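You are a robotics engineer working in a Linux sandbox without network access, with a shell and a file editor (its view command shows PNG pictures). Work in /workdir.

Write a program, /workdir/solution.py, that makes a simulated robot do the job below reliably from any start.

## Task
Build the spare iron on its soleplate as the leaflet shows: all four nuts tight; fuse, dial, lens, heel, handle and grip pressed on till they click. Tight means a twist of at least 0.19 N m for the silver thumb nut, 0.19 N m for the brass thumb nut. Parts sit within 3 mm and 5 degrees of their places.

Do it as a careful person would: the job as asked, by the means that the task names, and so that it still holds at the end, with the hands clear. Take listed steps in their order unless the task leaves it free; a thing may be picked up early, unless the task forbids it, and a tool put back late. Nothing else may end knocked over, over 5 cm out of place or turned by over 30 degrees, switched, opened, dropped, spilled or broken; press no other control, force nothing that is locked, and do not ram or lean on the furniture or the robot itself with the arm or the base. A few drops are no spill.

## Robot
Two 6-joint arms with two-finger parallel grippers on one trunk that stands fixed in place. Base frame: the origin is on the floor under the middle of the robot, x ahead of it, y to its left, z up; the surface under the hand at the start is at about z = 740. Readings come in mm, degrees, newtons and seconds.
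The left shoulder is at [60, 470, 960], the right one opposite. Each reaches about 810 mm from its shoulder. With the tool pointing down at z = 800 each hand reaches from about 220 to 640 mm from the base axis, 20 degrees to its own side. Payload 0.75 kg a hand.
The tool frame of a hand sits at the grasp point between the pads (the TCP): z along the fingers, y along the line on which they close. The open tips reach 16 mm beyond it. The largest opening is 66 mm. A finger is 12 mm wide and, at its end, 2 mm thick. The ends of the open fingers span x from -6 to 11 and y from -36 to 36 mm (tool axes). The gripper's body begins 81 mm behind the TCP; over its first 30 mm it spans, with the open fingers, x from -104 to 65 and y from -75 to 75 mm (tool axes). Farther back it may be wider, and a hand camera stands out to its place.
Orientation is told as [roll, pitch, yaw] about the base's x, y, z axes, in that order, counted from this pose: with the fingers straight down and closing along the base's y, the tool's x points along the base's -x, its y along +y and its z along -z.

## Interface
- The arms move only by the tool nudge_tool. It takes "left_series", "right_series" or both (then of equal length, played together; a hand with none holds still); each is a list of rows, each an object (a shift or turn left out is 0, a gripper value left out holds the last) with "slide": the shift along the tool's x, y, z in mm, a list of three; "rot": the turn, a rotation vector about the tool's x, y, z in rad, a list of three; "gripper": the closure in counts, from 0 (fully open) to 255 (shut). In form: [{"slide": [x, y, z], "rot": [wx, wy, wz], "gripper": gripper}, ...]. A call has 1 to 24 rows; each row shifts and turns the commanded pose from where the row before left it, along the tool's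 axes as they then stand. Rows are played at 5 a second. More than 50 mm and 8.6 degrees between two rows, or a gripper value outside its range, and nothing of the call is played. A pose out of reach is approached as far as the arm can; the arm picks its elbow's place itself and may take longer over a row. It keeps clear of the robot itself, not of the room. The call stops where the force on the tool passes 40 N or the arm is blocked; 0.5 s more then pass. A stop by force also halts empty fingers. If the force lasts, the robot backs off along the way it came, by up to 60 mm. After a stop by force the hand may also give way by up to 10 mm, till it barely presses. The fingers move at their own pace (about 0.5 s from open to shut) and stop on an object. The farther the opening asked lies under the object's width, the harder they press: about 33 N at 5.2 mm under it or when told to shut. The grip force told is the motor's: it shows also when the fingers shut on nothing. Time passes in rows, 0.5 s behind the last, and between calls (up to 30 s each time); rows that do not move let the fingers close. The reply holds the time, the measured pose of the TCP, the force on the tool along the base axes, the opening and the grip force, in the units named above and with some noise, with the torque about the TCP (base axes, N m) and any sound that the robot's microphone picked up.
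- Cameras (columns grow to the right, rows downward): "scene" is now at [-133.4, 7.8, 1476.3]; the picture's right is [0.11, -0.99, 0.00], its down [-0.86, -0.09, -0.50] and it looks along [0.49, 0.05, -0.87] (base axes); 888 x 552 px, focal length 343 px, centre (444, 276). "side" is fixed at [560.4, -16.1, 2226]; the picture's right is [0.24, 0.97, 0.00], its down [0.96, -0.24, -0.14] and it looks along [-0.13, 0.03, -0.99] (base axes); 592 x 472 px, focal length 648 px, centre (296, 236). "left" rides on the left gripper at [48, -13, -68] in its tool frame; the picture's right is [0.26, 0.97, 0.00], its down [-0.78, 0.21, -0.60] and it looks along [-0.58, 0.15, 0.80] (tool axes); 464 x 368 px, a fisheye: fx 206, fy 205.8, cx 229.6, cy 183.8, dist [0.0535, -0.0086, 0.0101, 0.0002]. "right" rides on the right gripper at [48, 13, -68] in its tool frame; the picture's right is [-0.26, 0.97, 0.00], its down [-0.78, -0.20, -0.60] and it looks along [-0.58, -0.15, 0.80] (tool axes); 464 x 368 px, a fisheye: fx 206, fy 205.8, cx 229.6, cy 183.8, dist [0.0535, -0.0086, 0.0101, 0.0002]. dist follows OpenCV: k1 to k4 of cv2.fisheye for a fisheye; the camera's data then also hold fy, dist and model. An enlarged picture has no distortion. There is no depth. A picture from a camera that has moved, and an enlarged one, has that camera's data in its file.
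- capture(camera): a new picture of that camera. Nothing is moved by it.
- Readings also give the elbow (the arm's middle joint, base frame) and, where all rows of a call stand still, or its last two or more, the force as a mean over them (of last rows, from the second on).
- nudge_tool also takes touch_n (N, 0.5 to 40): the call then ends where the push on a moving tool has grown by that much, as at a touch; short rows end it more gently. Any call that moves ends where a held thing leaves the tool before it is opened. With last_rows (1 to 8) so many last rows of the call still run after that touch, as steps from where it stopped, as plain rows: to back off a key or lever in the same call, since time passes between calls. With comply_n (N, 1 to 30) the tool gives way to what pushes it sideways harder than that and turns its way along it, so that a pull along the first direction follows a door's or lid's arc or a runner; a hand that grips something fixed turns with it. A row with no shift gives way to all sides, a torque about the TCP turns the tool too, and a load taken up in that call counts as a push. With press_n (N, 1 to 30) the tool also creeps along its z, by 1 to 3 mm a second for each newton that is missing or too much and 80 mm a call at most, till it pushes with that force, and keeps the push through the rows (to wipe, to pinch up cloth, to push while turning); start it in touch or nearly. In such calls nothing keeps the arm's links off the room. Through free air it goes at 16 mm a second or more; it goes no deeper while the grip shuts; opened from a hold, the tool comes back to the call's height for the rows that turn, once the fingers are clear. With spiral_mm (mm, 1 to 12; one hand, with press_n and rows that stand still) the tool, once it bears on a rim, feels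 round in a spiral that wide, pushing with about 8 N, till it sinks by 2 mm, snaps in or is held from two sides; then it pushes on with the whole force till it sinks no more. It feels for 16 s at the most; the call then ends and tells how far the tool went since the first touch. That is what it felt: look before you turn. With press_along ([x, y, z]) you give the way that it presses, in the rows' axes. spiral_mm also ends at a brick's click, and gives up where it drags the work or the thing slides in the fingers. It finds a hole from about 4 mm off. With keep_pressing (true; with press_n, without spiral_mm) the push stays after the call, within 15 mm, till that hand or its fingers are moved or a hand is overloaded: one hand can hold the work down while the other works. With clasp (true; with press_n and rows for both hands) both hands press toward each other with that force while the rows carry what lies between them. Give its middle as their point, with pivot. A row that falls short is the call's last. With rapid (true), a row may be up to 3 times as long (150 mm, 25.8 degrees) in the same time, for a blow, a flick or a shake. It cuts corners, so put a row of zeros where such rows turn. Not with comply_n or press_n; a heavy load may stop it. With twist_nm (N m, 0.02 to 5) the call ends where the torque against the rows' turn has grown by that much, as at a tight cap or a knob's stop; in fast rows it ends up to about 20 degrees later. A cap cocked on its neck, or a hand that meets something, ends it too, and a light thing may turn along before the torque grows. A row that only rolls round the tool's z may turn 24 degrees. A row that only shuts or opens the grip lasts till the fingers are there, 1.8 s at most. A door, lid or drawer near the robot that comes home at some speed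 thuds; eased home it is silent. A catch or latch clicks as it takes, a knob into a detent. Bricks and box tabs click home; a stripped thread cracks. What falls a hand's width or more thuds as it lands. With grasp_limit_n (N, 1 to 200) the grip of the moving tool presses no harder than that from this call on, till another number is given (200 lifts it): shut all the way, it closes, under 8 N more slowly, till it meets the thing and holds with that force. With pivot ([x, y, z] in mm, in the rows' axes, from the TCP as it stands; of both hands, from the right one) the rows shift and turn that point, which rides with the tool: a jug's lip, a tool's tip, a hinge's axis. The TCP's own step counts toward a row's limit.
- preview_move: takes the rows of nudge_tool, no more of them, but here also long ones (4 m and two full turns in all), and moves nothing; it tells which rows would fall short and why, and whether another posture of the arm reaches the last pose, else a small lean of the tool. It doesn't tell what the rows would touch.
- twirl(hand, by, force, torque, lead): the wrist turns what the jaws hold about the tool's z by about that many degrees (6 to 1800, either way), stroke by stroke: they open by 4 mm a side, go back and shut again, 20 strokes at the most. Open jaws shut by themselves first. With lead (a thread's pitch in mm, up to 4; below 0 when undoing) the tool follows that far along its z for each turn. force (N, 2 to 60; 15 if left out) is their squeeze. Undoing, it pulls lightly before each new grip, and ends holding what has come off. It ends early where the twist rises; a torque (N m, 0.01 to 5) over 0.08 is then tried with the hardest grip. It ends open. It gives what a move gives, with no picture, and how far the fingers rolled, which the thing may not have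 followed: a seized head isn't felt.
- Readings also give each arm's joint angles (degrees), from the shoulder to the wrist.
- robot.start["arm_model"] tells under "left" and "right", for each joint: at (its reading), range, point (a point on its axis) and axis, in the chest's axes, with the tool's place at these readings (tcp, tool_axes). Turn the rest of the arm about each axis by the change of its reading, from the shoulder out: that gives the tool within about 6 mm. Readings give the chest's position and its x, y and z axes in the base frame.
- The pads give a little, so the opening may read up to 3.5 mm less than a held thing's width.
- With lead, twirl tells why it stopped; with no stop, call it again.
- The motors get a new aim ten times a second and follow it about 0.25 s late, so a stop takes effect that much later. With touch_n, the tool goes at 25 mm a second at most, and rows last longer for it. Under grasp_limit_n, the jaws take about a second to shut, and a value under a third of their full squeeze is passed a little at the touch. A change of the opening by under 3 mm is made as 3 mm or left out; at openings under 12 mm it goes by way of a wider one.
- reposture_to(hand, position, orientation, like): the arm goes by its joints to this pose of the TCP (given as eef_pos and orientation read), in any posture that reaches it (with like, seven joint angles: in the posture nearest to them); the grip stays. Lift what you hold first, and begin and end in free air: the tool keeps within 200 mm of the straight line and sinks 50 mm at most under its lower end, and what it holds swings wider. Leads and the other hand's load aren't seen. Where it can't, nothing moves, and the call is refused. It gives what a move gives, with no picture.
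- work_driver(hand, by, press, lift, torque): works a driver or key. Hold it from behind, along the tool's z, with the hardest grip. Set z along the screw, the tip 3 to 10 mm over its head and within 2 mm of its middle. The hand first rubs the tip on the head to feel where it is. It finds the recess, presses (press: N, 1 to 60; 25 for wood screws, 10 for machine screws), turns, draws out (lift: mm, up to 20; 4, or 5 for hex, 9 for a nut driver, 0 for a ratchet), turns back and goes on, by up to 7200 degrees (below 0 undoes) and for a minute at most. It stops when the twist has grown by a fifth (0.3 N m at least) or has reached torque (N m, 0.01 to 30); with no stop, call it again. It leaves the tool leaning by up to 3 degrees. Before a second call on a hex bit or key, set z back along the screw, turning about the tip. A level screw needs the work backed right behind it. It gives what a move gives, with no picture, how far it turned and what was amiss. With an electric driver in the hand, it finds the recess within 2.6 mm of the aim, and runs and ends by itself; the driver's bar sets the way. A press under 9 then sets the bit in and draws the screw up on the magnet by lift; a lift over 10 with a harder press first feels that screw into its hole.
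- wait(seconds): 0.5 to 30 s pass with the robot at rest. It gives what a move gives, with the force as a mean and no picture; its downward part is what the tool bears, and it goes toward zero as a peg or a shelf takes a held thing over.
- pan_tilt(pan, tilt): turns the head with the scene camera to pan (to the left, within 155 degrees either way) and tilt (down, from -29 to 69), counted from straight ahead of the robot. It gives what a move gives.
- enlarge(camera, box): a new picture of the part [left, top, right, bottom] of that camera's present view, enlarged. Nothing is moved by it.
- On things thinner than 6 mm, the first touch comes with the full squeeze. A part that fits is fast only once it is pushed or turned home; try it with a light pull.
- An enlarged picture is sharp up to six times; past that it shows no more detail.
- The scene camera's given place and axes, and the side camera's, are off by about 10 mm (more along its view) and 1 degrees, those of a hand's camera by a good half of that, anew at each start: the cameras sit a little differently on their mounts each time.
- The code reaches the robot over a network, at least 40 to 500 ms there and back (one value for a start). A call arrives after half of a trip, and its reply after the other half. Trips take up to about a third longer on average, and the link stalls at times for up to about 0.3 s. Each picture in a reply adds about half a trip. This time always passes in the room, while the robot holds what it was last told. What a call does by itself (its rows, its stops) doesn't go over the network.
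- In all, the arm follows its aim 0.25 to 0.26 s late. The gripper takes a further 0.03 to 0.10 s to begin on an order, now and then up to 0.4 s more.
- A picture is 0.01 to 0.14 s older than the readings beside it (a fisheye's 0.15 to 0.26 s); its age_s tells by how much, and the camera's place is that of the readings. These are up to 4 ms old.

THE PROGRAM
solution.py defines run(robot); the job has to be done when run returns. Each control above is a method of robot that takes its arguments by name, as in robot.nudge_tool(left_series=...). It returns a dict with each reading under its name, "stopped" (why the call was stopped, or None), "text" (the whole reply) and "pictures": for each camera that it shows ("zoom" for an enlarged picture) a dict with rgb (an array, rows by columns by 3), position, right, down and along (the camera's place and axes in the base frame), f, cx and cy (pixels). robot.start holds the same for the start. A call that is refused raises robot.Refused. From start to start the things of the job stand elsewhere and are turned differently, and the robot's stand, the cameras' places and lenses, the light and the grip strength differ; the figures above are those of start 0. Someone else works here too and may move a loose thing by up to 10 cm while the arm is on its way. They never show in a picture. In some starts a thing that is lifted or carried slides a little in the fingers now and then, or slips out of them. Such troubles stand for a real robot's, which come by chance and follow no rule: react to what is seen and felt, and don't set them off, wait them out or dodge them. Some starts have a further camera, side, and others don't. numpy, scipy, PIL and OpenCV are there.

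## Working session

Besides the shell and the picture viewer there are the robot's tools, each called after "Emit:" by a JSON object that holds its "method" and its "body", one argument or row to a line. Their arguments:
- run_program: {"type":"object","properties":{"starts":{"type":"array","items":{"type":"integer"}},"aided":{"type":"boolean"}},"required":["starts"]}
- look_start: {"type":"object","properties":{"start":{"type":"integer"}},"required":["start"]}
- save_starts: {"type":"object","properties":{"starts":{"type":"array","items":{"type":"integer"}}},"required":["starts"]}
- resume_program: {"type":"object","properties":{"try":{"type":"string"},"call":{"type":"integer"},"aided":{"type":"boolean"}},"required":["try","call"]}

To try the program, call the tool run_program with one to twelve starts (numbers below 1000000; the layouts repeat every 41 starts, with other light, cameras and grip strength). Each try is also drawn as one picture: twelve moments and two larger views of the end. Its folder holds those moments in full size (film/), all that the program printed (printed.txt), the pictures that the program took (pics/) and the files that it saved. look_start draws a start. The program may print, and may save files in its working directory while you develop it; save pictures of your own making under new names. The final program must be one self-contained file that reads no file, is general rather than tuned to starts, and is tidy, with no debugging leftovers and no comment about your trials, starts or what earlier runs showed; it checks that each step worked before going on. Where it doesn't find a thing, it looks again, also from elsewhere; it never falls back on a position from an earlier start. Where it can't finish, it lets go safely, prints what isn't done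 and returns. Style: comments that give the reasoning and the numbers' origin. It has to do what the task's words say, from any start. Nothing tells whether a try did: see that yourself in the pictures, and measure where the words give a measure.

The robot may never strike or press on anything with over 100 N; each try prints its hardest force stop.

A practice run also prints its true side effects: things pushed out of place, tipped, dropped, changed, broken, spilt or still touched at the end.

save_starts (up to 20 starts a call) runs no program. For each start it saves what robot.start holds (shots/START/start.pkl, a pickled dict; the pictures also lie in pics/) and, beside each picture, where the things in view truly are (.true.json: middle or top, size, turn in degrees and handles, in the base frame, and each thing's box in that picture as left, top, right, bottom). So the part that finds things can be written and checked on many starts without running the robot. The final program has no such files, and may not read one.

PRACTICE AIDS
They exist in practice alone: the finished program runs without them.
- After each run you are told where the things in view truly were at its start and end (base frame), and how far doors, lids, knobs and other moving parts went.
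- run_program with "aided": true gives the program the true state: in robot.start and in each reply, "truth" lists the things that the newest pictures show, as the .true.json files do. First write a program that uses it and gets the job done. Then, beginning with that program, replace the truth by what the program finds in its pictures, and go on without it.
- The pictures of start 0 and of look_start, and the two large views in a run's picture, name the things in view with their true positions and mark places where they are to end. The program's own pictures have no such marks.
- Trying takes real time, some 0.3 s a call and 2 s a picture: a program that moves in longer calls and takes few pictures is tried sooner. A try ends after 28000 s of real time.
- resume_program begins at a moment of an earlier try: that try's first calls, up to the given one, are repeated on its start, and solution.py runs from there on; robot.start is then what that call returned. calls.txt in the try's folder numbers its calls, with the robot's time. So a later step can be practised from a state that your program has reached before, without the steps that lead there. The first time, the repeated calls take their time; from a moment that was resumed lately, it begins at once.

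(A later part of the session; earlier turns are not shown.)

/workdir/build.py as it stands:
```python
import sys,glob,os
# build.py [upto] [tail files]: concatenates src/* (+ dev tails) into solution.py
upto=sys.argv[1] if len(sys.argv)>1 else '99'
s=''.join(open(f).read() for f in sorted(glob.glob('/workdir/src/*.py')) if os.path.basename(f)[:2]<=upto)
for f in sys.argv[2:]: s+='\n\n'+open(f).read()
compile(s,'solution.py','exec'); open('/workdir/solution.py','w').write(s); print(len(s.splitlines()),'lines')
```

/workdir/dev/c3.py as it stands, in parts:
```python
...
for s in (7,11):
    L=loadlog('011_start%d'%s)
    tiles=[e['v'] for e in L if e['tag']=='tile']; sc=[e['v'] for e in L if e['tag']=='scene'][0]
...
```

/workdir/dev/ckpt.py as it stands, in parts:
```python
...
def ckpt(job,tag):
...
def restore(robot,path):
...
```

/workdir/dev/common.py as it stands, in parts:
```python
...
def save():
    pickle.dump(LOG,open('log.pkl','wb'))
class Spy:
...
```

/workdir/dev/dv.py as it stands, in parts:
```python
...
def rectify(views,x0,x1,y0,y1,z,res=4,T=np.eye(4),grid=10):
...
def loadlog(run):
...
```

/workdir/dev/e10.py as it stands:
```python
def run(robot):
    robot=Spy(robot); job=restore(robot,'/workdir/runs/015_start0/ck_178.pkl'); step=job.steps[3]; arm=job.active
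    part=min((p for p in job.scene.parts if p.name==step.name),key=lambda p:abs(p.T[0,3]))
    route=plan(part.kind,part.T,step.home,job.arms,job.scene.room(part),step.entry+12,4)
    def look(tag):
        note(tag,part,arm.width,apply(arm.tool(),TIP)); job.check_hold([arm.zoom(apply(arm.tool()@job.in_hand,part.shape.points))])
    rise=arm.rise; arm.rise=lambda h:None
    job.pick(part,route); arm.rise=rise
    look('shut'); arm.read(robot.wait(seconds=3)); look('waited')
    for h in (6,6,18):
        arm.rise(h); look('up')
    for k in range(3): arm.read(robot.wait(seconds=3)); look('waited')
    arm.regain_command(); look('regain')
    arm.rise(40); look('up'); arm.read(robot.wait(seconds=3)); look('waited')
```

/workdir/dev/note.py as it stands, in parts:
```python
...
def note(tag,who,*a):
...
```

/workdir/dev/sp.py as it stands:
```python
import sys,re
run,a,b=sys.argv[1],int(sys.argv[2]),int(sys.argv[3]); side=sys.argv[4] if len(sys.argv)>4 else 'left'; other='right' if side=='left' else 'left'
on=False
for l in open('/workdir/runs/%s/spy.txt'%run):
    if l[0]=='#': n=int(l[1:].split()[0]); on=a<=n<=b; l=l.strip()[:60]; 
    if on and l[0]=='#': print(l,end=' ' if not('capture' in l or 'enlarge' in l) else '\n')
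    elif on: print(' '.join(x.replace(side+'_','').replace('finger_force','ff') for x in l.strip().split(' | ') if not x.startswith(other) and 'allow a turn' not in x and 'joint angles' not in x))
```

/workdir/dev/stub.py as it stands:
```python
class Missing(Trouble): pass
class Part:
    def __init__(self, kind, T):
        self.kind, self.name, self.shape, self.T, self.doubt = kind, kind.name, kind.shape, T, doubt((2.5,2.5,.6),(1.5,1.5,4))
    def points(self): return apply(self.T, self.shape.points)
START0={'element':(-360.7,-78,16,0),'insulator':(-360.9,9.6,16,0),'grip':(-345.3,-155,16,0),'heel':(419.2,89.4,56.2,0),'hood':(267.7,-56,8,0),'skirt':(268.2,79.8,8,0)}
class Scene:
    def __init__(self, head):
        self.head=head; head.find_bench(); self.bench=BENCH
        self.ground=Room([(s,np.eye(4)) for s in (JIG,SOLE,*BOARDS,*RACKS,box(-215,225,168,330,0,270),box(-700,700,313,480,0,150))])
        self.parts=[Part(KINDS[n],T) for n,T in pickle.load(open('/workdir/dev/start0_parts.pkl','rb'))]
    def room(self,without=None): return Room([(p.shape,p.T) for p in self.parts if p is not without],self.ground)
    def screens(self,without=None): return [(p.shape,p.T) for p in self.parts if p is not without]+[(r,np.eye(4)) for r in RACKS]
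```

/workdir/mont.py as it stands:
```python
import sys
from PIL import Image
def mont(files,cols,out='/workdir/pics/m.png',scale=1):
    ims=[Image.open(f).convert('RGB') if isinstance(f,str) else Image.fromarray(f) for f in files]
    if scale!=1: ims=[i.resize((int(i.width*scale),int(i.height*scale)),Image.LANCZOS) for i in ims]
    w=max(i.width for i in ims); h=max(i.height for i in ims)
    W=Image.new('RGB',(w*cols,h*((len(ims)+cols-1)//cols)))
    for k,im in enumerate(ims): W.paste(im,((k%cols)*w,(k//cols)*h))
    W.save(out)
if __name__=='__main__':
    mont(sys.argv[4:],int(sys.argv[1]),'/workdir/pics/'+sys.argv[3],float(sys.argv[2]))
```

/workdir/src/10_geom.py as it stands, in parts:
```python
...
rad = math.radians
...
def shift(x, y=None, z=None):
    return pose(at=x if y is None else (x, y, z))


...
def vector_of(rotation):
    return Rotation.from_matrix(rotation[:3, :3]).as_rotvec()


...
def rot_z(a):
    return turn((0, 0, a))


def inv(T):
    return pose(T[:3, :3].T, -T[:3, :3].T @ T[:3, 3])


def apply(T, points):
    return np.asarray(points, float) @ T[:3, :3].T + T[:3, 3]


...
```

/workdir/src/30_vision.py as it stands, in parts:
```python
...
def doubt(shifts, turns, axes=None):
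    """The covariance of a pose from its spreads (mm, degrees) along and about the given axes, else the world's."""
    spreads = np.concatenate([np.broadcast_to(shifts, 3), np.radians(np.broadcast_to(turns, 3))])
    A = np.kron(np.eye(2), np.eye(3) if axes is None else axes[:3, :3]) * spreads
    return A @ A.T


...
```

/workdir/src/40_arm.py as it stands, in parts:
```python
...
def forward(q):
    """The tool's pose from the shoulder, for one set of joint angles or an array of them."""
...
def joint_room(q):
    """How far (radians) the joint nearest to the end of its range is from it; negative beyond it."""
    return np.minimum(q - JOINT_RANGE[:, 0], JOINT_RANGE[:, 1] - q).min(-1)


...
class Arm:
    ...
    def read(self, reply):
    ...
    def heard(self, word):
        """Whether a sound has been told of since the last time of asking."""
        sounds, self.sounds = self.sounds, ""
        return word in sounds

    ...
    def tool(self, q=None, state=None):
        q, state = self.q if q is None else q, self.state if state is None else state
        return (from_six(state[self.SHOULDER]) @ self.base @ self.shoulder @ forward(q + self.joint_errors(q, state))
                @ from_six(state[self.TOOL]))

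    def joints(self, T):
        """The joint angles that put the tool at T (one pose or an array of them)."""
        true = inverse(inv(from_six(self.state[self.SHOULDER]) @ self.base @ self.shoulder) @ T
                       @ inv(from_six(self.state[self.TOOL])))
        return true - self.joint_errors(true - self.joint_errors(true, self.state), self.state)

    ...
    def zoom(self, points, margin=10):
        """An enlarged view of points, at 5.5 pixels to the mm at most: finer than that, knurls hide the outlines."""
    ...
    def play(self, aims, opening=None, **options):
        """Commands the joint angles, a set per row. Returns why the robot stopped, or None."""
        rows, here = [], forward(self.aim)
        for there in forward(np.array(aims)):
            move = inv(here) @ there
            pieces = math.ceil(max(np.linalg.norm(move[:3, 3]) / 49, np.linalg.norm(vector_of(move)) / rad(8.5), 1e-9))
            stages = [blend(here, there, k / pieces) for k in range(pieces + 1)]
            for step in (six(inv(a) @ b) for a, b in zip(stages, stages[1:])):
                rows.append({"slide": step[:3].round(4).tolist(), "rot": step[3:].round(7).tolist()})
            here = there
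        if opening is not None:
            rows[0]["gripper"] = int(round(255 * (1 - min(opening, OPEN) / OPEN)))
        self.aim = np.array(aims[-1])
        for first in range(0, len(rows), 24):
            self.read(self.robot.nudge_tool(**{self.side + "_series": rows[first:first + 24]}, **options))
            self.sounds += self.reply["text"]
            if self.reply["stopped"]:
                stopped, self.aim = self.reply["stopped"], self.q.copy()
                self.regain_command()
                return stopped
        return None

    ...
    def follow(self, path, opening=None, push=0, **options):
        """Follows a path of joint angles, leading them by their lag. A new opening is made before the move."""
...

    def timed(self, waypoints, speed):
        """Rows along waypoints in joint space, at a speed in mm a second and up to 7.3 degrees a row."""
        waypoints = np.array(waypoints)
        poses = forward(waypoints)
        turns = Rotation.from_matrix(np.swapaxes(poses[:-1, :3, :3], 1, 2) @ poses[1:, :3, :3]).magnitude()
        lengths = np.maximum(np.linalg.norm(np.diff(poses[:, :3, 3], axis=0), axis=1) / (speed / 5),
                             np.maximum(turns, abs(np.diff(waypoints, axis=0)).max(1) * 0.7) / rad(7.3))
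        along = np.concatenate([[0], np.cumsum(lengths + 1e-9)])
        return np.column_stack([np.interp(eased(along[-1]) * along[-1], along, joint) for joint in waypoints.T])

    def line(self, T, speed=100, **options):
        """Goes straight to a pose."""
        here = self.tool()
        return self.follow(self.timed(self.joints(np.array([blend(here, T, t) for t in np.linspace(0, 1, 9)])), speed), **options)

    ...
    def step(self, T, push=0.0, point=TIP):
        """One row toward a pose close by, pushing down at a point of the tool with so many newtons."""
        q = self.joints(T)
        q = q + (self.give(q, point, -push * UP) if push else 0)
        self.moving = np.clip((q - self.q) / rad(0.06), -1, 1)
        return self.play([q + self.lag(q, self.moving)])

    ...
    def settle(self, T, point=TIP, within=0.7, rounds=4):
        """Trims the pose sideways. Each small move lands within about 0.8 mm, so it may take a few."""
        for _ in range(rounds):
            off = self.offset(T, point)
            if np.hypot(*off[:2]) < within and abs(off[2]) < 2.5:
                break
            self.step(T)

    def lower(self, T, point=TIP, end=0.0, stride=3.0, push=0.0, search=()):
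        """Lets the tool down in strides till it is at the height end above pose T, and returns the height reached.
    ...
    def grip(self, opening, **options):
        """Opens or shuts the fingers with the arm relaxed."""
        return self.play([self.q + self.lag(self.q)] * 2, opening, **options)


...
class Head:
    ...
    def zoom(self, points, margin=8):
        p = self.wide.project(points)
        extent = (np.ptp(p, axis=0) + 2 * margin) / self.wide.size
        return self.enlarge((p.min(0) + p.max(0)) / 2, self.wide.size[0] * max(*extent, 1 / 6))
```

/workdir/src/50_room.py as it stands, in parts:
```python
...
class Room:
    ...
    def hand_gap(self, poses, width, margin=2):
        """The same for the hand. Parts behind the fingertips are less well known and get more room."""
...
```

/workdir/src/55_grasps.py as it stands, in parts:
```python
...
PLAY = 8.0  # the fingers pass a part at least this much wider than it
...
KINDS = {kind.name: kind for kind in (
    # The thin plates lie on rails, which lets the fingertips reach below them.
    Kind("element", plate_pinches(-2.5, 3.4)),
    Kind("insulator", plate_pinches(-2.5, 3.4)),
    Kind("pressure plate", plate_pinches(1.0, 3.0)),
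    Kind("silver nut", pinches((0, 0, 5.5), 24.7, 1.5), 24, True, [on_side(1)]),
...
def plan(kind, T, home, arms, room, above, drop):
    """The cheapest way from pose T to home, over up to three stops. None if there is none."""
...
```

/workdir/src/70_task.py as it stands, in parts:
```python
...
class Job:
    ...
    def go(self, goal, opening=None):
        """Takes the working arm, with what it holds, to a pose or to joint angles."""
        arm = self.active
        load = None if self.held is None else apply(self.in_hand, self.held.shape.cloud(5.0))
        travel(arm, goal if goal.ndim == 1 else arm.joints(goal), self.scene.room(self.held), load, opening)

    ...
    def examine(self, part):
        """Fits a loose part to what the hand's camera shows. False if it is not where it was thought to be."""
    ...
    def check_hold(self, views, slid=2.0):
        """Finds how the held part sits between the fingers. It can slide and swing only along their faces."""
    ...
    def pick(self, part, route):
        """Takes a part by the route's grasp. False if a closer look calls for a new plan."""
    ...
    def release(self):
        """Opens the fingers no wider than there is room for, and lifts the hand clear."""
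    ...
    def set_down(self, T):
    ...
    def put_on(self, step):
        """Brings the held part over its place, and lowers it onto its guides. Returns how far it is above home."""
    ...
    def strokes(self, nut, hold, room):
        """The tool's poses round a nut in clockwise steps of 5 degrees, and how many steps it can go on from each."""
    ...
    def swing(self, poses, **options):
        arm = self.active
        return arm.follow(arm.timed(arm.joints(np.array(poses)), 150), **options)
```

```bash
cd /workdir && cat > dev/e11.py <<'EOF'
def run(robot):
    robot=Spy(robot); job=restore(robot,'/workdir/runs/015_start0/ck_178.pkl'); step=job.steps[3]
    part=min((p for p in job.scene.parts if p.name==step.name),key=lambda p:abs(p.T[0,3]))
    for k in range(6):
        try:
            route=plan(part.kind,part.T,step.home,job.arms,job.scene.room(part),step.entry+12,4)
            note('route',part,route.cost,route.arm,part.kind.grasps.index(route.grasp),None if route.target is None else route.target[:3,3])
            T0=part.T
            if not job.pick(part,route): continue
            arm=job.active; was=job.in_hand
            job.check_hold([arm.zoom(apply(arm.tool()@job.in_hand,part.shape.points))])
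            if np.linalg.norm(job.in_hand[:3,3]-was[:3,3])>3.5:
                note('slid',part); job.set_down(T0); continue
            if route.target is not None: job.set_down(route.target); continue
            goal,point,h=job.put_on(step); break
        except Missing as e:
            note('missing',part,str(e)); job.held=None; part.T=T0; part.doubt=doubt((8,8,.5),(1,1,3))
    arm=job.active; ckpt(job,'nut on')
    tz=lambda: float(arm.torque@arm.tool()[:3,2])
    for k in range(5):
        nut=shift(*step.home[:2,3],(arm.tool()@job.in_hand)[2,3]); hold=inv(nut)@arm.tool()
        poses,n=job.strokes(nut,hold,job.scene.room(part)); note('arc',part,n[0],n.max(),nut[2,3],np.degrees(np.arccos(-hold[2,2])))
        if n[0]>0: job.swing(poses[:n[0]+1],push=4)
        note('turned',part,(arm.tool()@job.in_hand)[:3,3],arm.torque*100,tz()*100,arm.width)
        arm.grip(35); job.held=None; part.T=nut; part.doubt=doubt((.7,.7,2),1.5); job.examine(part); note('nut z',part,part.T[:3,3])
        best=n.argmax(); back=(n[0]-best)%72
        job.swing([poses[(n[0]-j)%72] for j in range(back+1)]); arm.settle(poses[best]); arm.grip(0); job.held=part; job.in_hand=inv(arm.tool())@part.T
    ckpt(job,'strokes')
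EOF
python3 build.py 99 dev/common.py dev/note.py dev/stub.py dev/ckpt.py dev/e11.py
```

```text
1744 lines
```

Emit:
{"method": "resume_program", "body": {
  "try": "runs/015_start0",
  "call": 178,
  "aided": true
}}

```text
start 0: the program ran to its end; ended at 296 s after 77 calls; force stops 0; side effects: dry nut1 is still touched; picture: runs/017_start0/film.png
truly, at the start (base frame, mm): brown heating element middle [402.0, 399.0, 758.0], turned -90.0 degrees; white insulating plate middle [490.0, 399.0, 758.0], turned -90.0 degrees; black pressure plate middle [616.0, 468.0, 758.0], turned -137.0 degrees; white spacer middle [342.0, 298.0, 756.0], turned -132.0 degrees; white spacer middle [432.0, 243.0, 756.0], turned 146.0 degrees; blue thermostat middle [650.0, 353.0, 760.0], turned 104.0 degrees; white terminal block middle [598.0, 235.0, 758.0], turned -96.0 degrees; teal skirt middle [560.0, -228.0, 760.0], turned -90.0 degrees; cream hood middle [424.0, -225.0, 767.0], turned -90.0 degrees; silver thumb nut middle [426.0, 520.0, 745.0], turned -102.0 degrees; silver thumb nut middle [478.0, 209.0, 753.0], turned 37.0 degrees; red fuse middle [687.0, 290.0, 747.0], turned 23.0 degrees; brass thumb nut middle [317.0, -348.0, 753.0], turned 31.0 degrees; brass thumb nut middle [308.0, -255.0, 753.0], turned -27.0 degrees; heat dial middle [470.0, -380.0, 754.0], turned -90.0 degrees; orange lamp lens middle [394.0, -403.0, 754.0], turned -134.0 degrees
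truly, at the end (base frame, mm): brown heating element middle [481.0, 36.0, 768.0], turned -90.0 degrees; white insulating plate middle [480.0, 36.0, 772.0], turned -90.0 degrees; black pressure plate middle [481.0, 36.0, 781.0], turned -90.0 degrees; white spacer middle [342.0, 298.0, 756.0], turned -132.0 degrees; white spacer middle [432.0, 243.0, 756.0], turned 146.0 degrees; blue thermostat middle [650.0, 353.0, 760.0], turned 104.0 degrees; white terminal block middle [598.0, 235.0, 758.0], turned -96.0 degrees; teal skirt middle [560.0, -228.0, 760.0], turned -90.0 degrees; cream hood middle [424.0, -225.0, 767.0], turned -90.0 degrees; silver thumb nut middle [426.0, 520.0, 745.0], turned -102.0 degrees; silver thumb nut middle [480.0, 88.0, 793.0], turned 9.0 degrees; red fuse middle [687.0, 290.0, 747.0], turned 23.0 degrees; brass thumb nut middle [317.0, -348.0, 753.0], turned 31.0 degrees; brass thumb nut middle [308.0, -255.0, 753.0], turned -27.0 degrees; heat dial middle [470.0, -380.0, 754.0], turned -90.0 degrees; orange lamp lens middle [394.0, -403.0, 754.0], turned -134.0 degrees
```

```bash
cd /workdir; cat runs/017_start0/notes.txt; python3 dev/sp.py 017_start0 215 260 | cut -c1-330
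```

```text
#178 t211 l route silver nut 0.1 0 10 None
#182 t215 l examine silver nut [15] sup 0.64 n404 step [ 0.2  0.3 -0.7] [0.5 0.5 0. ]
#187 t220 l grasp silver nut 0.5 [0.  0.1 0.5]
#188 t221 l width silver nut 23.8 24.7
#190 t222 l hold silver nut [16] sup 0.61 n294 step [-0.6  0.3  0.1] [-0.7 -0.3  0.2]
#194 t225 l hold silver nut [17] sup 0.56 n437 step [-0.1  0.  -0.6] [ 0.3  0.8 -0.1]
#194 t225 l guide silver nut [18] sup 0.82 n314 step [ 0.1  0.1 -0. ] [-0.   0.  -0.1]
#200 t231 l entry silver nut 38.1 42.4 [-1.  -0.5 38.1]
#208 t237 l seat silver nut 6.2 0.0 [1.  1.1 6.2]
#208 t237 l CKPT nut on 
#208 t237 l arc silver nut 12 19 48.0 10.5
#209 t240 l turned silver nut [-49.2   0.3  47.3] [ 27.9 -26.1   7. ] -0.2 22.2
#213 t241 l examine silver nut [19] sup 0.56 n446 step [1.  0.6 1.2] [-0.1  1.  -0.1]
#213 t241 l nut z silver nut [-49.1   0.6  49.2]
#215 t246 l arc silver nut 19 19 49.2 10.5
#216 t250 l turned silver nut [-49.7  -0.8  48.7] [ 24.9 -28.1   9. ] -2.2 22.2
#220 t252 l examine silver nut [20] sup 0.58 n462 step [ 0.8  0.5 -0.3] [-0.1  0.6  0.2]
#220 t252 l nut z silver nut [-49.2   0.5  48.9]
#222 t256 l arc silver nut 19 19 48.9 10.5
#223 t260 l turned silver nut [-49.3  -0.3  49.3] [ 13.9 -24.   11. ] -5.8 22.2
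#227 t262 l examine silver nut [21] sup 0.58 n456 step [ 0.6  0.4 -0.4] [-0.1  0.3  0. ]
#227 t262 l nut z silver nut [-49.4   0.3  48.5]
#233 t270 l arc silver nut 19 19 48.5 10.7
#234 t273 l turned silver nut [-49.3  -0.6  48.6] [  1.9 -20.   10. ] -6.7 22.2
#238 t275 l examine silver nut [22] sup 0.61 n460 step [ 0.7  0.3 -0.3] [-0.1  0.4  0.1]
#238 t275 l nut z silver nut [-49.4   0.3  48.2]
#244 t283 l arc silver nut 19 19 48.2 10.7
#245 t286 l turned silver nut [-50.    0.5  48.1] [ 26.9 -25.1  11. ] -4.3 22.2
#249 t288 l examine silver nut [23] sup 0.60 n455 step [ 0.6  0.4 -0.3] [-0.   0.6  0.1]
#249 t288 l nut z silver nut [-49.4   0.4  47.9]
#255 t296 l CKPT strokes 
#215 nudge_tool {'left_series': 2} clock: 246.0 force: [9.1, -7.7, 3.9] torque: [0.25, 0.28, -0.01] width: 22.2 ff: 32.3
#216 nudge_tool {'left_series': 15} clock: 249.6 force: [-12.8, 11.7, 2.4] torque: [-0.28, -0.25, 0.09] width: 22.2 ff: 33.1
#217 nudge_tool {'left_series': 2} clock: 250.6 force: [-5.9, 5.0, -1.5] torque: [-0.03, -0.14, 0.02] width: 35.5 ff: 0.1
#218 nudge_tool {'left_series': 1} clock: 251.5 force: [0.0, -1.0, -0.9] torque: [-0.09, -0.04, 0.03] width: 35.5 ff: 0.0
#219 enlarge {'camera': 'left', 'box': [139, 53, 332, 246]}
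#220 capture {'camera': 'left'}
#221 nudge_tool {'left_series': 15} clock: 255.4 force: [11.6, -10.5, -2.6] torque: [0.15, 0.22, 0.05] width: 35.5 ff: 0.0
#222 nudge_tool {'left_series': 2} clock: 256.3 force: [2.5, -1.8, 0.7] torque: [0.18, 0.25, 0.01] width: 22.6 ff: 33.7
#223 nudge_tool {'left_series': 15} clock: 260.0 force: [-14.1, 11.5, 5.0] torque: [-0.24, -0.14, 0.11] width: 22.2 ff: 33.0
#224 nudge_tool {'left_series': 2} clock: 261.0 force: [2.9, -2.2, -0.6] torque: [0.18, 0.04, -0.05] width: 35.5 ff: 0.0
#225 nudge_tool {'left_series': 1} clock: 261.7 force: [2.8, -2.9, 0.0] torque: [0.18, 0.14, -0.01] width: 35.5 ff: 0.1
#226 enlarge {'camera': 'left', 'box': [143, 55, 332, 244]}
#227 capture {'camera': 'left'}
#228 nudge_tool {'left_series': 15} clock: 265.6 force: [9.8, -9.0, -3.8] torque: [0.1, 0.16, 0.02] width: 35.5 ff: 0.1
#229 nudge_tool {'left_series': 1} clock: 266.4 force: [-0.4, -0.4, -5.1] torque: [-0.05, -0.14, -0.03] width: 35.5 ff: 0.0
#230 nudge_tool {'left_series': 1} clock: 267.1 force: [-4.3, 3.5, -3.3] torque: [-0.19, -0.13, 0.03] width: 35.5 ff: 0.0
#231 nudge_tool {'left_series': 1} clock: 267.9 force: [-4.3, 4.3, 0.0] torque: [0.15, 0.22, 0.01] width: 35.5 ff: 0.1
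#232 nudge_tool {'left_series': 1} clock: 268.6 force: [11.8, -10.0, -2.9] torque: [0.2, 0.13, -0.02] width: 35.5 ff: 0.1
#233 nudge_tool {'left_series': 2} clock: 269.6 force: [2.1, -1.8, 0.1] torque: [0.13, 0.26, 0.01] width: 23.0 ff: 33.0
#234 nudge_tool {'left_series': 15} clock: 273.2 force: [-11.5, 9.7, 4.7] torque: [-0.2, -0.02, 0.1] width: 22.2 ff: 33.3
#235 nudge_tool {'left_series': 2} clock: 274.1 force: [1.8, -1.2, -1.4] torque: [0.03, -0.06, 0.0] width: 35.1 ff: 0.0
#236 nudge_tool {'left_series': 1} clock: 274.9 force: [2.8, -1.9, -0.2] torque: [0.14, 0.12, 0.0] width: 35.1 ff: 0.1
#237 enlarge {'camera': 'left', 'box': [140, 57, 330, 247]}
#238 capture {'camera': 'left'}
#239 nudge_tool {'left_series': 15} clock: 278.7 force: [11.5, -11.3, -2.8] torque: [0.15, 0.23, 0.01] width: 35.1 ff: 0.1
#240 nudge_tool {'left_series': 1} clock: 279.5 force: [12.2, -11.1, -4.1] torque: [0.2, 0.17, 0.03] width: 35.1 ff: 0.1
#241 nudge_tool {'left_series': 1} clock: 280.2 force: [6.7, -6.9, -4.9] torque: [-0.13, -0.2, -0.04] width: 35.1 ff: 0.0
#242 nudge_tool {'left_series': 1} clock: 281.0 force: [-1.1, 2.2, -5.0] torque: [-0.17, -0.08, -0.04] width: 35.1 ff: 0.0
#243 nudge_tool {'left_series': 1} clock: 281.7 force: [2.3, -2.5, -3.4] torque: [-0.01, 0.08, 0.05] width: 35.1 ff: 0.2
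#244 nudge_tool {'left_series': 2} clock: 282.7 force: [5.6, -3.8, -0.7] torque: [0.18, 0.26, 0.01] width: 22.2 ff: 33.2
#245 nudge_tool {'left_series': 15} clock: 286.3 force: [-12.9, 12.0, 2.8] torque: [-0.25, -0.27, 0.11] width: 22.2 ff: 33.3
#246 nudge_tool {'left_series': 2} clock: 287.2 force: [-0.4, -0.9, -0.3] torque: [0.13, 0.07, 0.01] width: 35.1 ff: 0.1
#247 nudge_tool {'left_series': 1} clock: 288.0 force: [1.7, -0.8, -0.5] torque: [0.23, 0.16, -0.04] width: 35.1 ff: 0.0
#248 enlarge {'camera': 'left', 'box': [144, 57, 329, 242]}
#249 capture {'camera': 'left'}
#250 nudge_tool {'left_series': 15} clock: 291.8 force: [10.3, -9.7, -4.0] torque: [0.13, 0.17, -0.02] width: 35.1 ff: 0.1
#251 nudge_tool {'left_series': 1} clock: 292.6 force: [11.6, -10.7, -4.3] torque: [0.17, 0.06, -0.02] width: 35.1 ff: 0.0
#252 nudge_tool {'left_series': 1} clock: 293.3 force: [6.9, -5.9, -4.2] torque: [0.01, -0.03, 0.01] width: 35.1 ff: 0.0
#253 nudge_tool {'left_series': 1} clock: 294.1 force: [6.2, -5.6, -4.1] mean force: [6.9, -6.81, -3.76] torque: [0.04, -0.04, -0.03] width: 35.1 ff: 0.0
#254 nudge_tool {'left_series': 1} clock: 294.8 force: [7.3, -5.8, -3.5] mean force: [6.32, -6.38, -3.72] torque: [0.05, -0.01, -0.02] width: 35.1 ff: 0.1
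#255 nudge_tool {'left_series': 2} clock: 295.8 force: [3.3, -1.0, 0.4] torque: [0.04, 0.23, -0.01] width: 22.2 ff: 32.9
```

```bash
cd /workdir
python3 - <<'EOF'
import re
p='/workdir/src/40_arm.py'; s=open(p).read()
s=s.replace('''        rows, here = [], forward(self.aim)
        for there in forward(np.array(aims)):
            move = inv(here) @ there
            pieces = math.ceil(max(np.linalg.norm(move[:3, 3]) / 49, np.linalg.norm(vector_of(move)) / rad(8.5), 1e-9))
''','''        rows, here, longest = [], forward(self.aim), 3 if options.get("rapid") else 1
        for there in forward(np.array(aims)):
            move = inv(here) @ there
            pieces = math.ceil(max(np.linalg.norm(move[:3, 3]) / 49, np.linalg.norm(vector_of(move)) / rad(8.5), 1e-9) / longest)
''')
s=s.replace('''    def timed(self, waypoints, speed):
        """Rows along waypoints in joint space, at a speed in mm a second and up to 7.3 degrees a row."""''','''    def timed(self, waypoints, speed, pace=7.3):
        """Rows along waypoints in joint space, at a speed in mm a second and a pace in degrees a row."""''')
s=s.replace("abs(np.diff(waypoints, axis=0)).max(1) * 0.7) / rad(7.3))","abs(np.diff(waypoints, axis=0)).max(1) * 0.7) / rad(pace))")
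open(p,'w').write(s)
EOF
cat > dev/e12.py <<'EOF'
def arcs(job,nut,room):
    out=[]
    for arm in job.arms:
        for g in KINDS['silver nut'].grasps:
            if g.T[0,2]<-1e-6: continue
            poses = nut @ np.array([rot_z(-rad(angle)) for angle in range(0, 360, 5)]) @ g.T
            q = arm.joints(poses)
            good = joint_room(q) > rad(3)
            if not good.any(): continue
            good[good] = room.hand_gap(poses[good], 24.7 + PLAY) > -0.5
            good &= np.roll(good, -1) & (abs(np.roll(q, -1, 0) - q).max(1) < rad(13))
            n=np.array([np.argmin(np.append(np.roll(good, -k), False)) for k in range(72)])
            out.append((n.max(),n.argmax(),arm,g))
    return out
def run(robot):
    robot=Spy(robot); job=restore(robot,'/workdir/runs/017_start0/ck_255.pkl'); step=job.steps[3]; part=job.held; arm=job.active
    tz=lambda: float(arm.torque@arm.tool()[:3,2])
    job.release(); room=job.scene.room(part)
    A=arcs(job,step.home,room)
    for n,k,a,g in A: note('arc',part,a.side,n*5,np.degrees(np.arccos(-g.T[2,2])),g.T[2,0])
    n,k,a,g=max((x for x in A if x[2] is arm),key=lambda x:min(x[0],36)-8*np.arccos(-x[3].T[2,2])); n=min(n,36)
    z=47.9
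    def path(z,lead): return arm.joints(np.array([shift(-50,0,z-lead*j/72)@rot_z(-rad(5*(k+j)))@g.T for j in range(n+1)]))
    first=arm.tool(path(z,0)[0]); job.go(shift(0,0,45)@first,36); arm.line(shift(0,0,12)@first); arm.lower(first)
    def look():
        part.T=shift(-50,0,z); part.doubt=doubt((.7,.7,2),1.5); job.examine(part); note('nut z',part,part.T[:3,3],z); return part.T[2,3]
    for i in range(16):
        pace=14 if i%2 else 20
        s=arm.follow(arm.timed(path(z,1.25),150,pace),0,grasp_limit_n=8,rapid=True)
        z=max(z-1.25*n/72,41.8); note('turned',part,s,pace,apply(arm.tool()@inv(g.T),(0,0,0)),tz()*100,arm.width,arm.heard('heard'))
        s=arm.follow(arm.timed(path(z,0)[::-1],150,pace),35,rapid=True); note('back',part,s,apply(arm.tool()@inv(g.T),(0,0,0)),tz()*100)
        if i%2 or z<42.7:
            z=max(look(),41.8)
            if z<42.5: break
    job.screwing=(n,k,g,z); ckpt(job,'nearly')
    for force,tw in ((8,.3),(8,.3),(8,.1),(12,.15),(12,.2),(16,.25),(16,.3),(22,.35),(22,.45),(200,.55),(200,.7),(200,1),(200,2)):
        P=path(41.8,0)
        s=arm.follow(arm.timed(P[:19],150,4),0,grasp_limit_n=force,twist_nm=tw)
        j=abs(P-arm.q).max(1).argmin()
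        note('tight',part,force,tw*100,s,j*5,tz()*100,arm.width,arm.reply[arm.side+'_finger_force'],arm.heard('heard'))
        arm.follow(arm.timed(P[:max(j,1)+1][::-1],150,14),35,rapid=True); z=41.8; look()
EOF
python3 build.py 99 dev/common.py dev/note.py dev/stub.py dev/ckpt.py dev/e12.py
```

```text
1757 lines
```

Emit:
{"method": "resume_program", "body": {
  "try": "runs/017_start0",
  "call": 255,
  "aided": true
}}

```text
start 0: the program ran to its end; ended at 520 s after 116 calls; force stops 0; side effects: none; picture: runs/018_start0/film.png
truly, at the start (base frame, mm): brown heating element middle [402.0, 399.0, 758.0], turned -90.0 degrees; white insulating plate middle [490.0, 399.0, 758.0], turned -90.0 degrees; black pressure plate middle [616.0, 468.0, 758.0], turned -137.0 degrees; white spacer middle [342.0, 298.0, 756.0], turned -132.0 degrees; white spacer middle [432.0, 243.0, 756.0], turned 146.0 degrees; blue thermostat middle [650.0, 353.0, 760.0], turned 104.0 degrees; white terminal block middle [598.0, 235.0, 758.0], turned -96.0 degrees; teal skirt middle [560.0, -228.0, 760.0], turned -90.0 degrees; cream hood middle [424.0, -225.0, 767.0], turned -90.0 degrees; silver thumb nut middle [426.0, 520.0, 745.0], turned -102.0 degrees; silver thumb nut middle [478.0, 209.0, 753.0], turned 37.0 degrees; red fuse middle [687.0, 290.0, 747.0], turned 23.0 degrees; brass thumb nut middle [317.0, -348.0, 753.0], turned 31.0 degrees; brass thumb nut middle [308.0, -255.0, 753.0], turned -27.0 degrees; heat dial middle [470.0, -380.0, 754.0], turned -90.0 degrees; orange lamp lens middle [394.0, -403.0, 754.0], turned -134.0 degrees
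truly, at the end (base frame, mm): brown heating element middle [481.0, 35.0, 768.0], turned -90.0 degrees; white insulating plate middle [480.0, 35.0, 772.0], turned -90.0 degrees; black pressure plate middle [480.0, 35.0, 781.0], turned -90.0 degrees; white spacer middle [342.0, 298.0, 756.0], turned -132.0 degrees; white spacer middle [432.0, 243.0, 756.0], turned 146.0 degrees; blue thermostat middle [650.0, 353.0, 760.0], turned 104.0 degrees; white terminal block middle [598.0, 235.0, 758.0], turned -96.0 degrees; teal skirt middle [560.0, -228.0, 760.0], turned -90.0 degrees; cream hood middle [424.0, -225.0, 767.0], turned -90.0 degrees; silver thumb nut middle [426.0, 520.0, 745.0], turned -102.0 degrees; silver thumb nut middle [480.0, 87.0, 787.0], turned -70.0 degrees; red fuse middle [687.0, 290.0, 747.0], turned 23.0 degrees; brass thumb nut middle [317.0, -348.0, 753.0], turned 31.0 degrees; brass thumb nut middle [308.0, -255.0, 753.0], turned -27.0 degrees; heat dial middle [470.0, -380.0, 754.0], turned -90.0 degrees; orange lamp lens middle [394.0, -403.0, 754.0], turned -134.0 degrees
```

```bash
cd /workdir; grep -v examine runs/018_start0/notes.txt; grep -n heard runs/018_start0/spy.txt | cut -c1-400
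```

```text
#257 t299 l arc silver nut left 330 0.0 0.0
#257 t299 l arc silver nut left 330 0.0 0.0
#257 t299 l arc silver nut left 225 10.0 -0.2
#257 t299 l arc silver nut left 95 10.0 0.2
#257 t299 l arc silver nut left 190 20.0 -0.3
#257 t299 l arc silver nut left 85 20.0 0.3
#257 t299 l arc silver nut left 175 27.0 -0.5
#257 t299 l arc silver nut left 80 27.0 0.5
#257 t299 l arc silver nut left 75 34.0 -0.6
#257 t299 l arc silver nut left 70 34.0 0.6
#257 t299 l arc silver nut left 65 41.0 -0.7
#257 t299 l arc silver nut left 65 41.0 0.7
#257 t299 l arc silver nut left 65 48.0 -0.7
#257 t299 l arc silver nut left 60 48.0 0.7
#257 t299 l arc silver nut right 20 41.0 -0.7
#257 t299 l arc silver nut right 0 41.0 0.7
#257 t299 l arc silver nut right 10 48.0 -0.7
#257 t299 l arc silver nut right 0 48.0 0.7
#263 t308 l turned silver nut None 20 [-51.2  -0.2  46.6] -5.9 22.6 False
#264 t311 l back silver nut None [-48.3  -0.2  45.7] 3.0
#265 t316 l turned silver nut None 14 [-51.   -1.   45.6] -4.1 22.6 False
#266 t320 l back silver nut None [-49.1   0.7  47.1] -0.0
#269 t321 l nut z silver nut [-50.1  -0.2  45.8] 46.6
#270 t325 l turned silver nut None 20 [-50.3  -0.5  46.3] -6.0 22.6 False
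#271 t328 l back silver nut None [-49.2   1.   45. ] -2.0
#272 t332 l turned silver nut None 14 [-50.8  -0.9  44.6] -5.8 22.6 False
#273 t336 l back silver nut None [-49.3   0.3  43.7] 1.9
#276 t337 l nut z silver nut [-49.8  -0.1  44.2] 44.5
#277 t341 l turned silver nut None 20 [-51.3  -1.   43.7] -4.0 22.6 False
#278 t344 l back silver nut None [-49.2   0.5  42.8] -0.0
#279 t349 l turned silver nut None 14 [-51.2  -1.1  43.1] -5.0 22.6 False
#280 t353 l back silver nut None [-49.    0.9  42.2] 3.1
#283 t354 l nut z silver nut [-49.8  -0.   43. ] 43.0
#284 t358 l turned silver nut None 20 [-51.5  -1.   42. ] -4.0 22.6 False
#285 t361 l back silver nut None [-49.1   1.1  41.5] -1.1
#288 t362 l nut z silver nut [-50.2  -0.   42.5] 42.4
#289 t367 l turned silver nut None 14 [-51.4  -1.2  40.7] -0.2 22.6 False
#290 t371 l back silver nut None [-49.5   0.5  41.3] -3.0
#293 t371 l nut z silver nut [-50.   -0.1  41.8] 41.9
#293 t371 l CKPT nearly 
#295 t379 l tight silver nut 8 30.0 None 90 -9.0 22.6 8.2 False
#299 t382 l nut z silver nut [-50.2  -0.4  42.2] 41.8
#301 t390 l tight silver nut 8 30.0 None 90 -0.1 22.6 8.3 False
#305 t394 l nut z silver nut [-49.8  -0.2  41.7] 41.8
#307 t403 l tight silver nut 8 10.0 None 90 -5.9 22.6 8.7 False
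#311 t407 l nut z silver nut [-50.4  -0.7  41.5] 41.8
#313 t412 l tight silver nut 12 15.0 stopped in row 8 (left hand): the torque grew by the amount asked; the commanded pose is now the measured one 20 -6.1 23.0 10.5 False
#317 t414 l nut z silver nut [-50.1  -0.4  41.7] 41.8
#319 t422 l tight silver nut 12 20.0 None 90 -5.9 24.2 12.4 False
#323 t426 l nut z silver nut [-49.8  -0.2  42. ] 41.8
#325 t434 l tight silver nut 16 25.0 None 90 -13.9 24.2 17.4 False
#329 t437 l nut z silver nut [-50.1   0.1  41.4] 41.8
#331 t445 l tight silver nut 16 30.0 None 90 -17.9 22.6 15.5 False
#335 t448 l nut z silver nut [-50.5  -0.2  41.9] 41.8
#337 t456 l tight silver nut 22 35.0 None 90 -19.3 22.2 17.5 False
#341 t460 l nut z silver nut [-50.9  -0.2  41.5] 41.8
#343 t470 l tight silver nut 22 45.0 None 90 -12.4 8.2 19.2 False
#347 t473 l nut z silver nut [-50.   -0.9  41.6] 41.8
#349 t484 l tight silver nut 200 55.0 None 90 -43.9 22.2 32.7 False
#353 t487 l nut z silver nut [-50.9   0.5  41.2] 41.8
#355 t496 l tight silver nut 200 70.0 stopped in row 24 (left hand): the held thing left the tool; the commanded pose is now the measured one 90 0.3 0.0 23.4 False
#359 t499 l nut z silver nut [-49.9  -0.5  42.1] 41.8
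#361 t507 l tight silver nut 200 100 None 90 -41.9 22.2 33.6 False
#365 t510 l nut z silver nut [-50.4  -0.4  42. ] 41.8
#367 t516 l tight silver nut 200 200 None 90 -35.0 22.2 33.3 False
#371 t520 l nut z silver nut [-49.1   0.5  41.1] 41.8
```

```bash
cd /workdir
cat dev/e6.py; cat truth.py; export OMP_NUM_THREADS=1 OPENBLAS_NUM_THREADS=1; cat > dev/d1.py <<'EOF'
exec(open('/workdir/dev/dv.py').read())
L=loadlog('011_start33'); print([(e['tag'],e['v'].rgb.shape if 'v' in e else '') for e in L][:14])
tiles=[e['v'] for e in L if e['tag'].startswith('tile')]
Image.fromarray(rectify(tiles,-620,620,-250,330,8,res=1.5,grid=0)).save('/workdir/pics/q1.png')
EOF
python3 dev/d1.py
```

```text
def run(robot):
    try: test(Spy(robot))
    finally: save()
def test(robot):
    arms=[Arm(robot,s) for s in ('left','right')]
    for a in arms: a.start_up()
    rng=np.random.default_rng(START)
    a=arms[START%2]
    def rec(tag,goal): LOG.append(dict(tag=tag,goal=goal.copy(),q=a.q.copy(),aim=a.aim.copy(),t=a.reply['clock'],force=a.force.copy(),torque=a.torque.copy()))
    for P,h,lean in (((500,40*a.way,130),-45*a.way,28),((450,330*a.way,130),-20*a.way,0),((560,0,130),-70*a.way,38)):
        T=pointing(P,rad(h),rad(lean))
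        q0=a.joints(T)
        a.follow(a.timed([a.q,q0],200),rest=1); rec('go',q0)
        # raw responses: the command is led by a chosen amount from neutral, then put back to neutral
        for k in range(22):
            sag=np.radians([0,-0.2-0.0025*wrist_radius(q0),-0.35,0,-0.05,0]); fr=np.radians([0.13,0.5+0.001*wrist_radius(q0),0.45,0.17,0.28,0.17])
            s=np.where(abs(a.q-q0)>rad(.8),np.sign(q0-a.q),rng.choice([-1,1],6))
            lead=s*(fr*rng.uniform(.6,1.2,6)+np.radians(rng.uniform(0,.45,6)))
            q=a.q.copy(); a.play([q+sag+lead]); rec('pulse',q)
            if k%2: q=a.q.copy(); a.play([q+sag]); rec('relax',q); a.read(robot.wait(seconds=1.5)); rec('wait',q)
        for k in range(3):
            a.line(shift(0,0,-15)@T,speed=60); rec('down',a.joints(shift(0,0,-15)@T))
            for z in (-22,-28,-33,-38):
                a.line(shift(0,0,z)@T,speed=40); rec('step',a.joints(shift(0,0,z)@T))
            a.line(shift(*rng.normal(0,8,2),10)@T,speed=100)
import json,glob,collections
import numpy as np
def things(i):
    seen={}
    for f in glob.glob(f'/workdir/shots/{i}/pics/*.true.json'):
        for t in json.load(open(f))['things']:
            seen[(t['name'],tuple(t['centre']))]=t
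    return list(seen.values())
[('scene', (552, 888, 3)), ('truth', ''), ('tile', (552, 888, 3)), ('tile', (552, 888, 3)), ('tile', (552, 888, 3)), ('tile', (552, 888, 3)), ('tile', (552, 888, 3)), ('tile', (552, 888, 3)), ('tile', (552, 888, 3)), ('tile', (552, 888, 3)), ('mount', (368, 464, 3)), ('move', ''), ('cal', (368, 464, 3)), ('move', '')]
```

View /workdir/pics/q1.png

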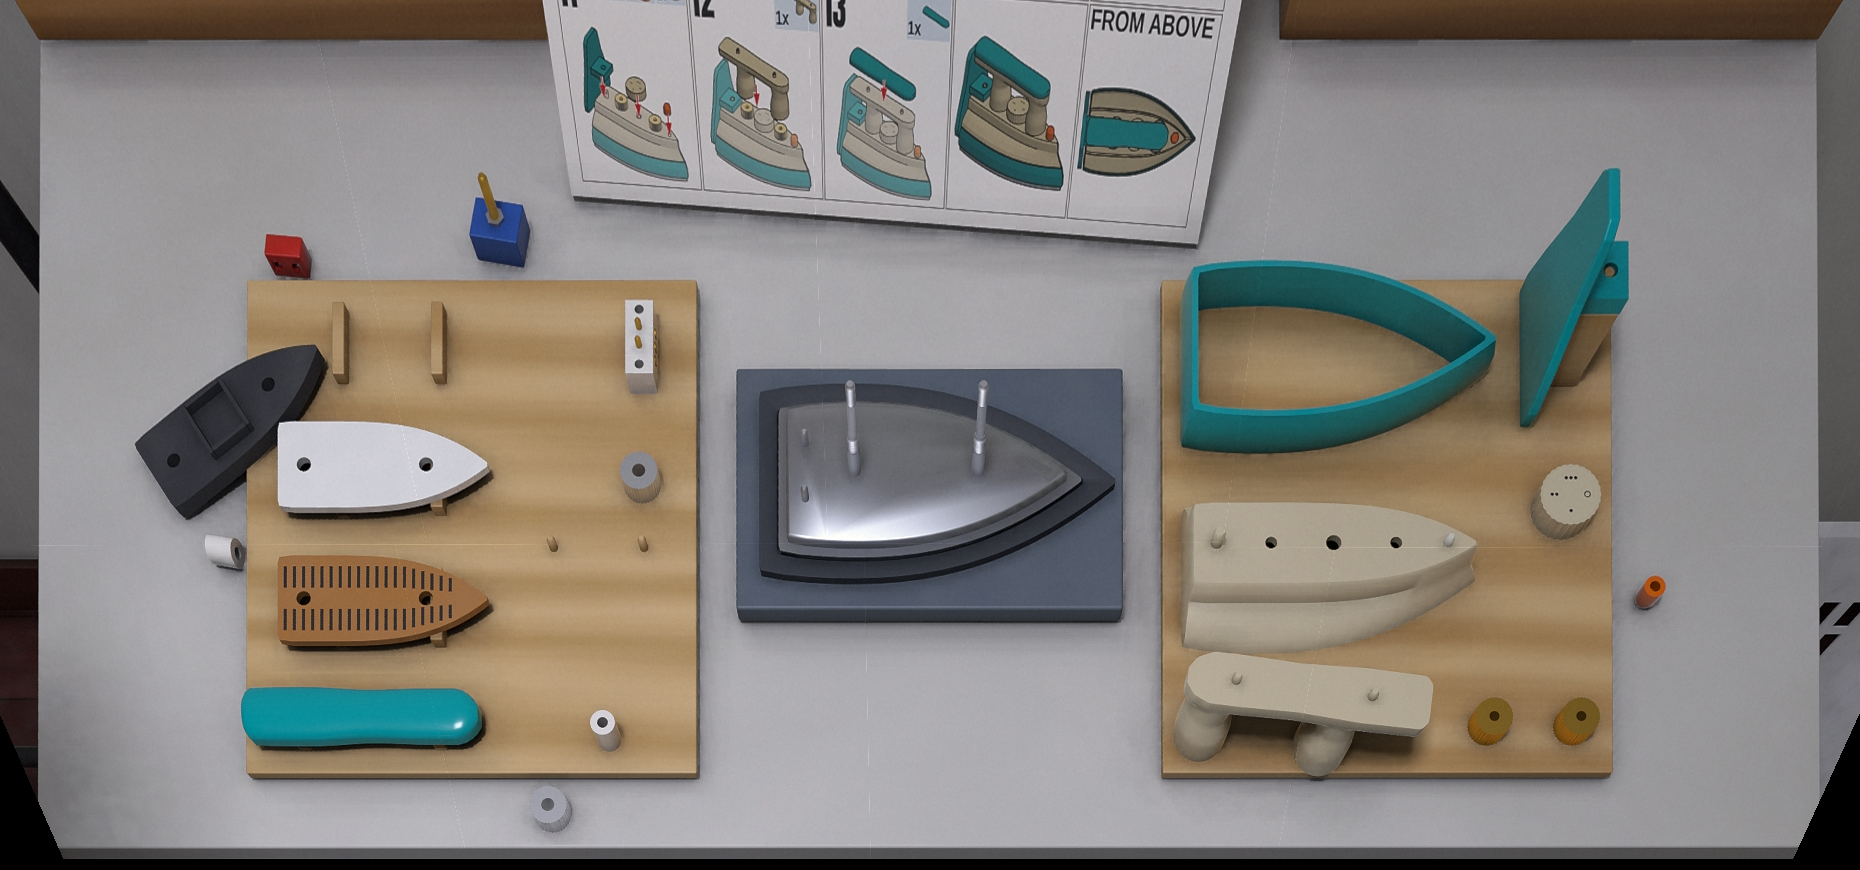

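```bash
cd /workdir && export OMP_NUM_THREADS=1 OPENBLAS_NUM_THREADS=1; cat > dev/d1.py <<'EOF'
exec(open('/workdir/dev/dv.py').read())
ims=[]
for s in (37,9,39,30,7,11,20,24):
    L=loadlog('011_start%d'%s)
    tiles=[e['v'] for e in L if e['tag'].startswith('tile')]
    im=rectify(tiles,-620,620,-250,330,8,res=0.8,grid=0); cv2.putText(im,str(s),(5,20),0,.7,(255,0,0),2); ims.append(im)
Image.fromarray(np.vstack([np.hstack(ims[i:i+2]) for i in range(0,8,2)])).save('/workdir/pics/q2.png')
EOF
python3 dev/d1.py; grep -n "tile" dev/e5.py
```

```text
17:            keep('tile',head.enlarge(head.wide.project(np.array([X,Y,0.])),148))
```

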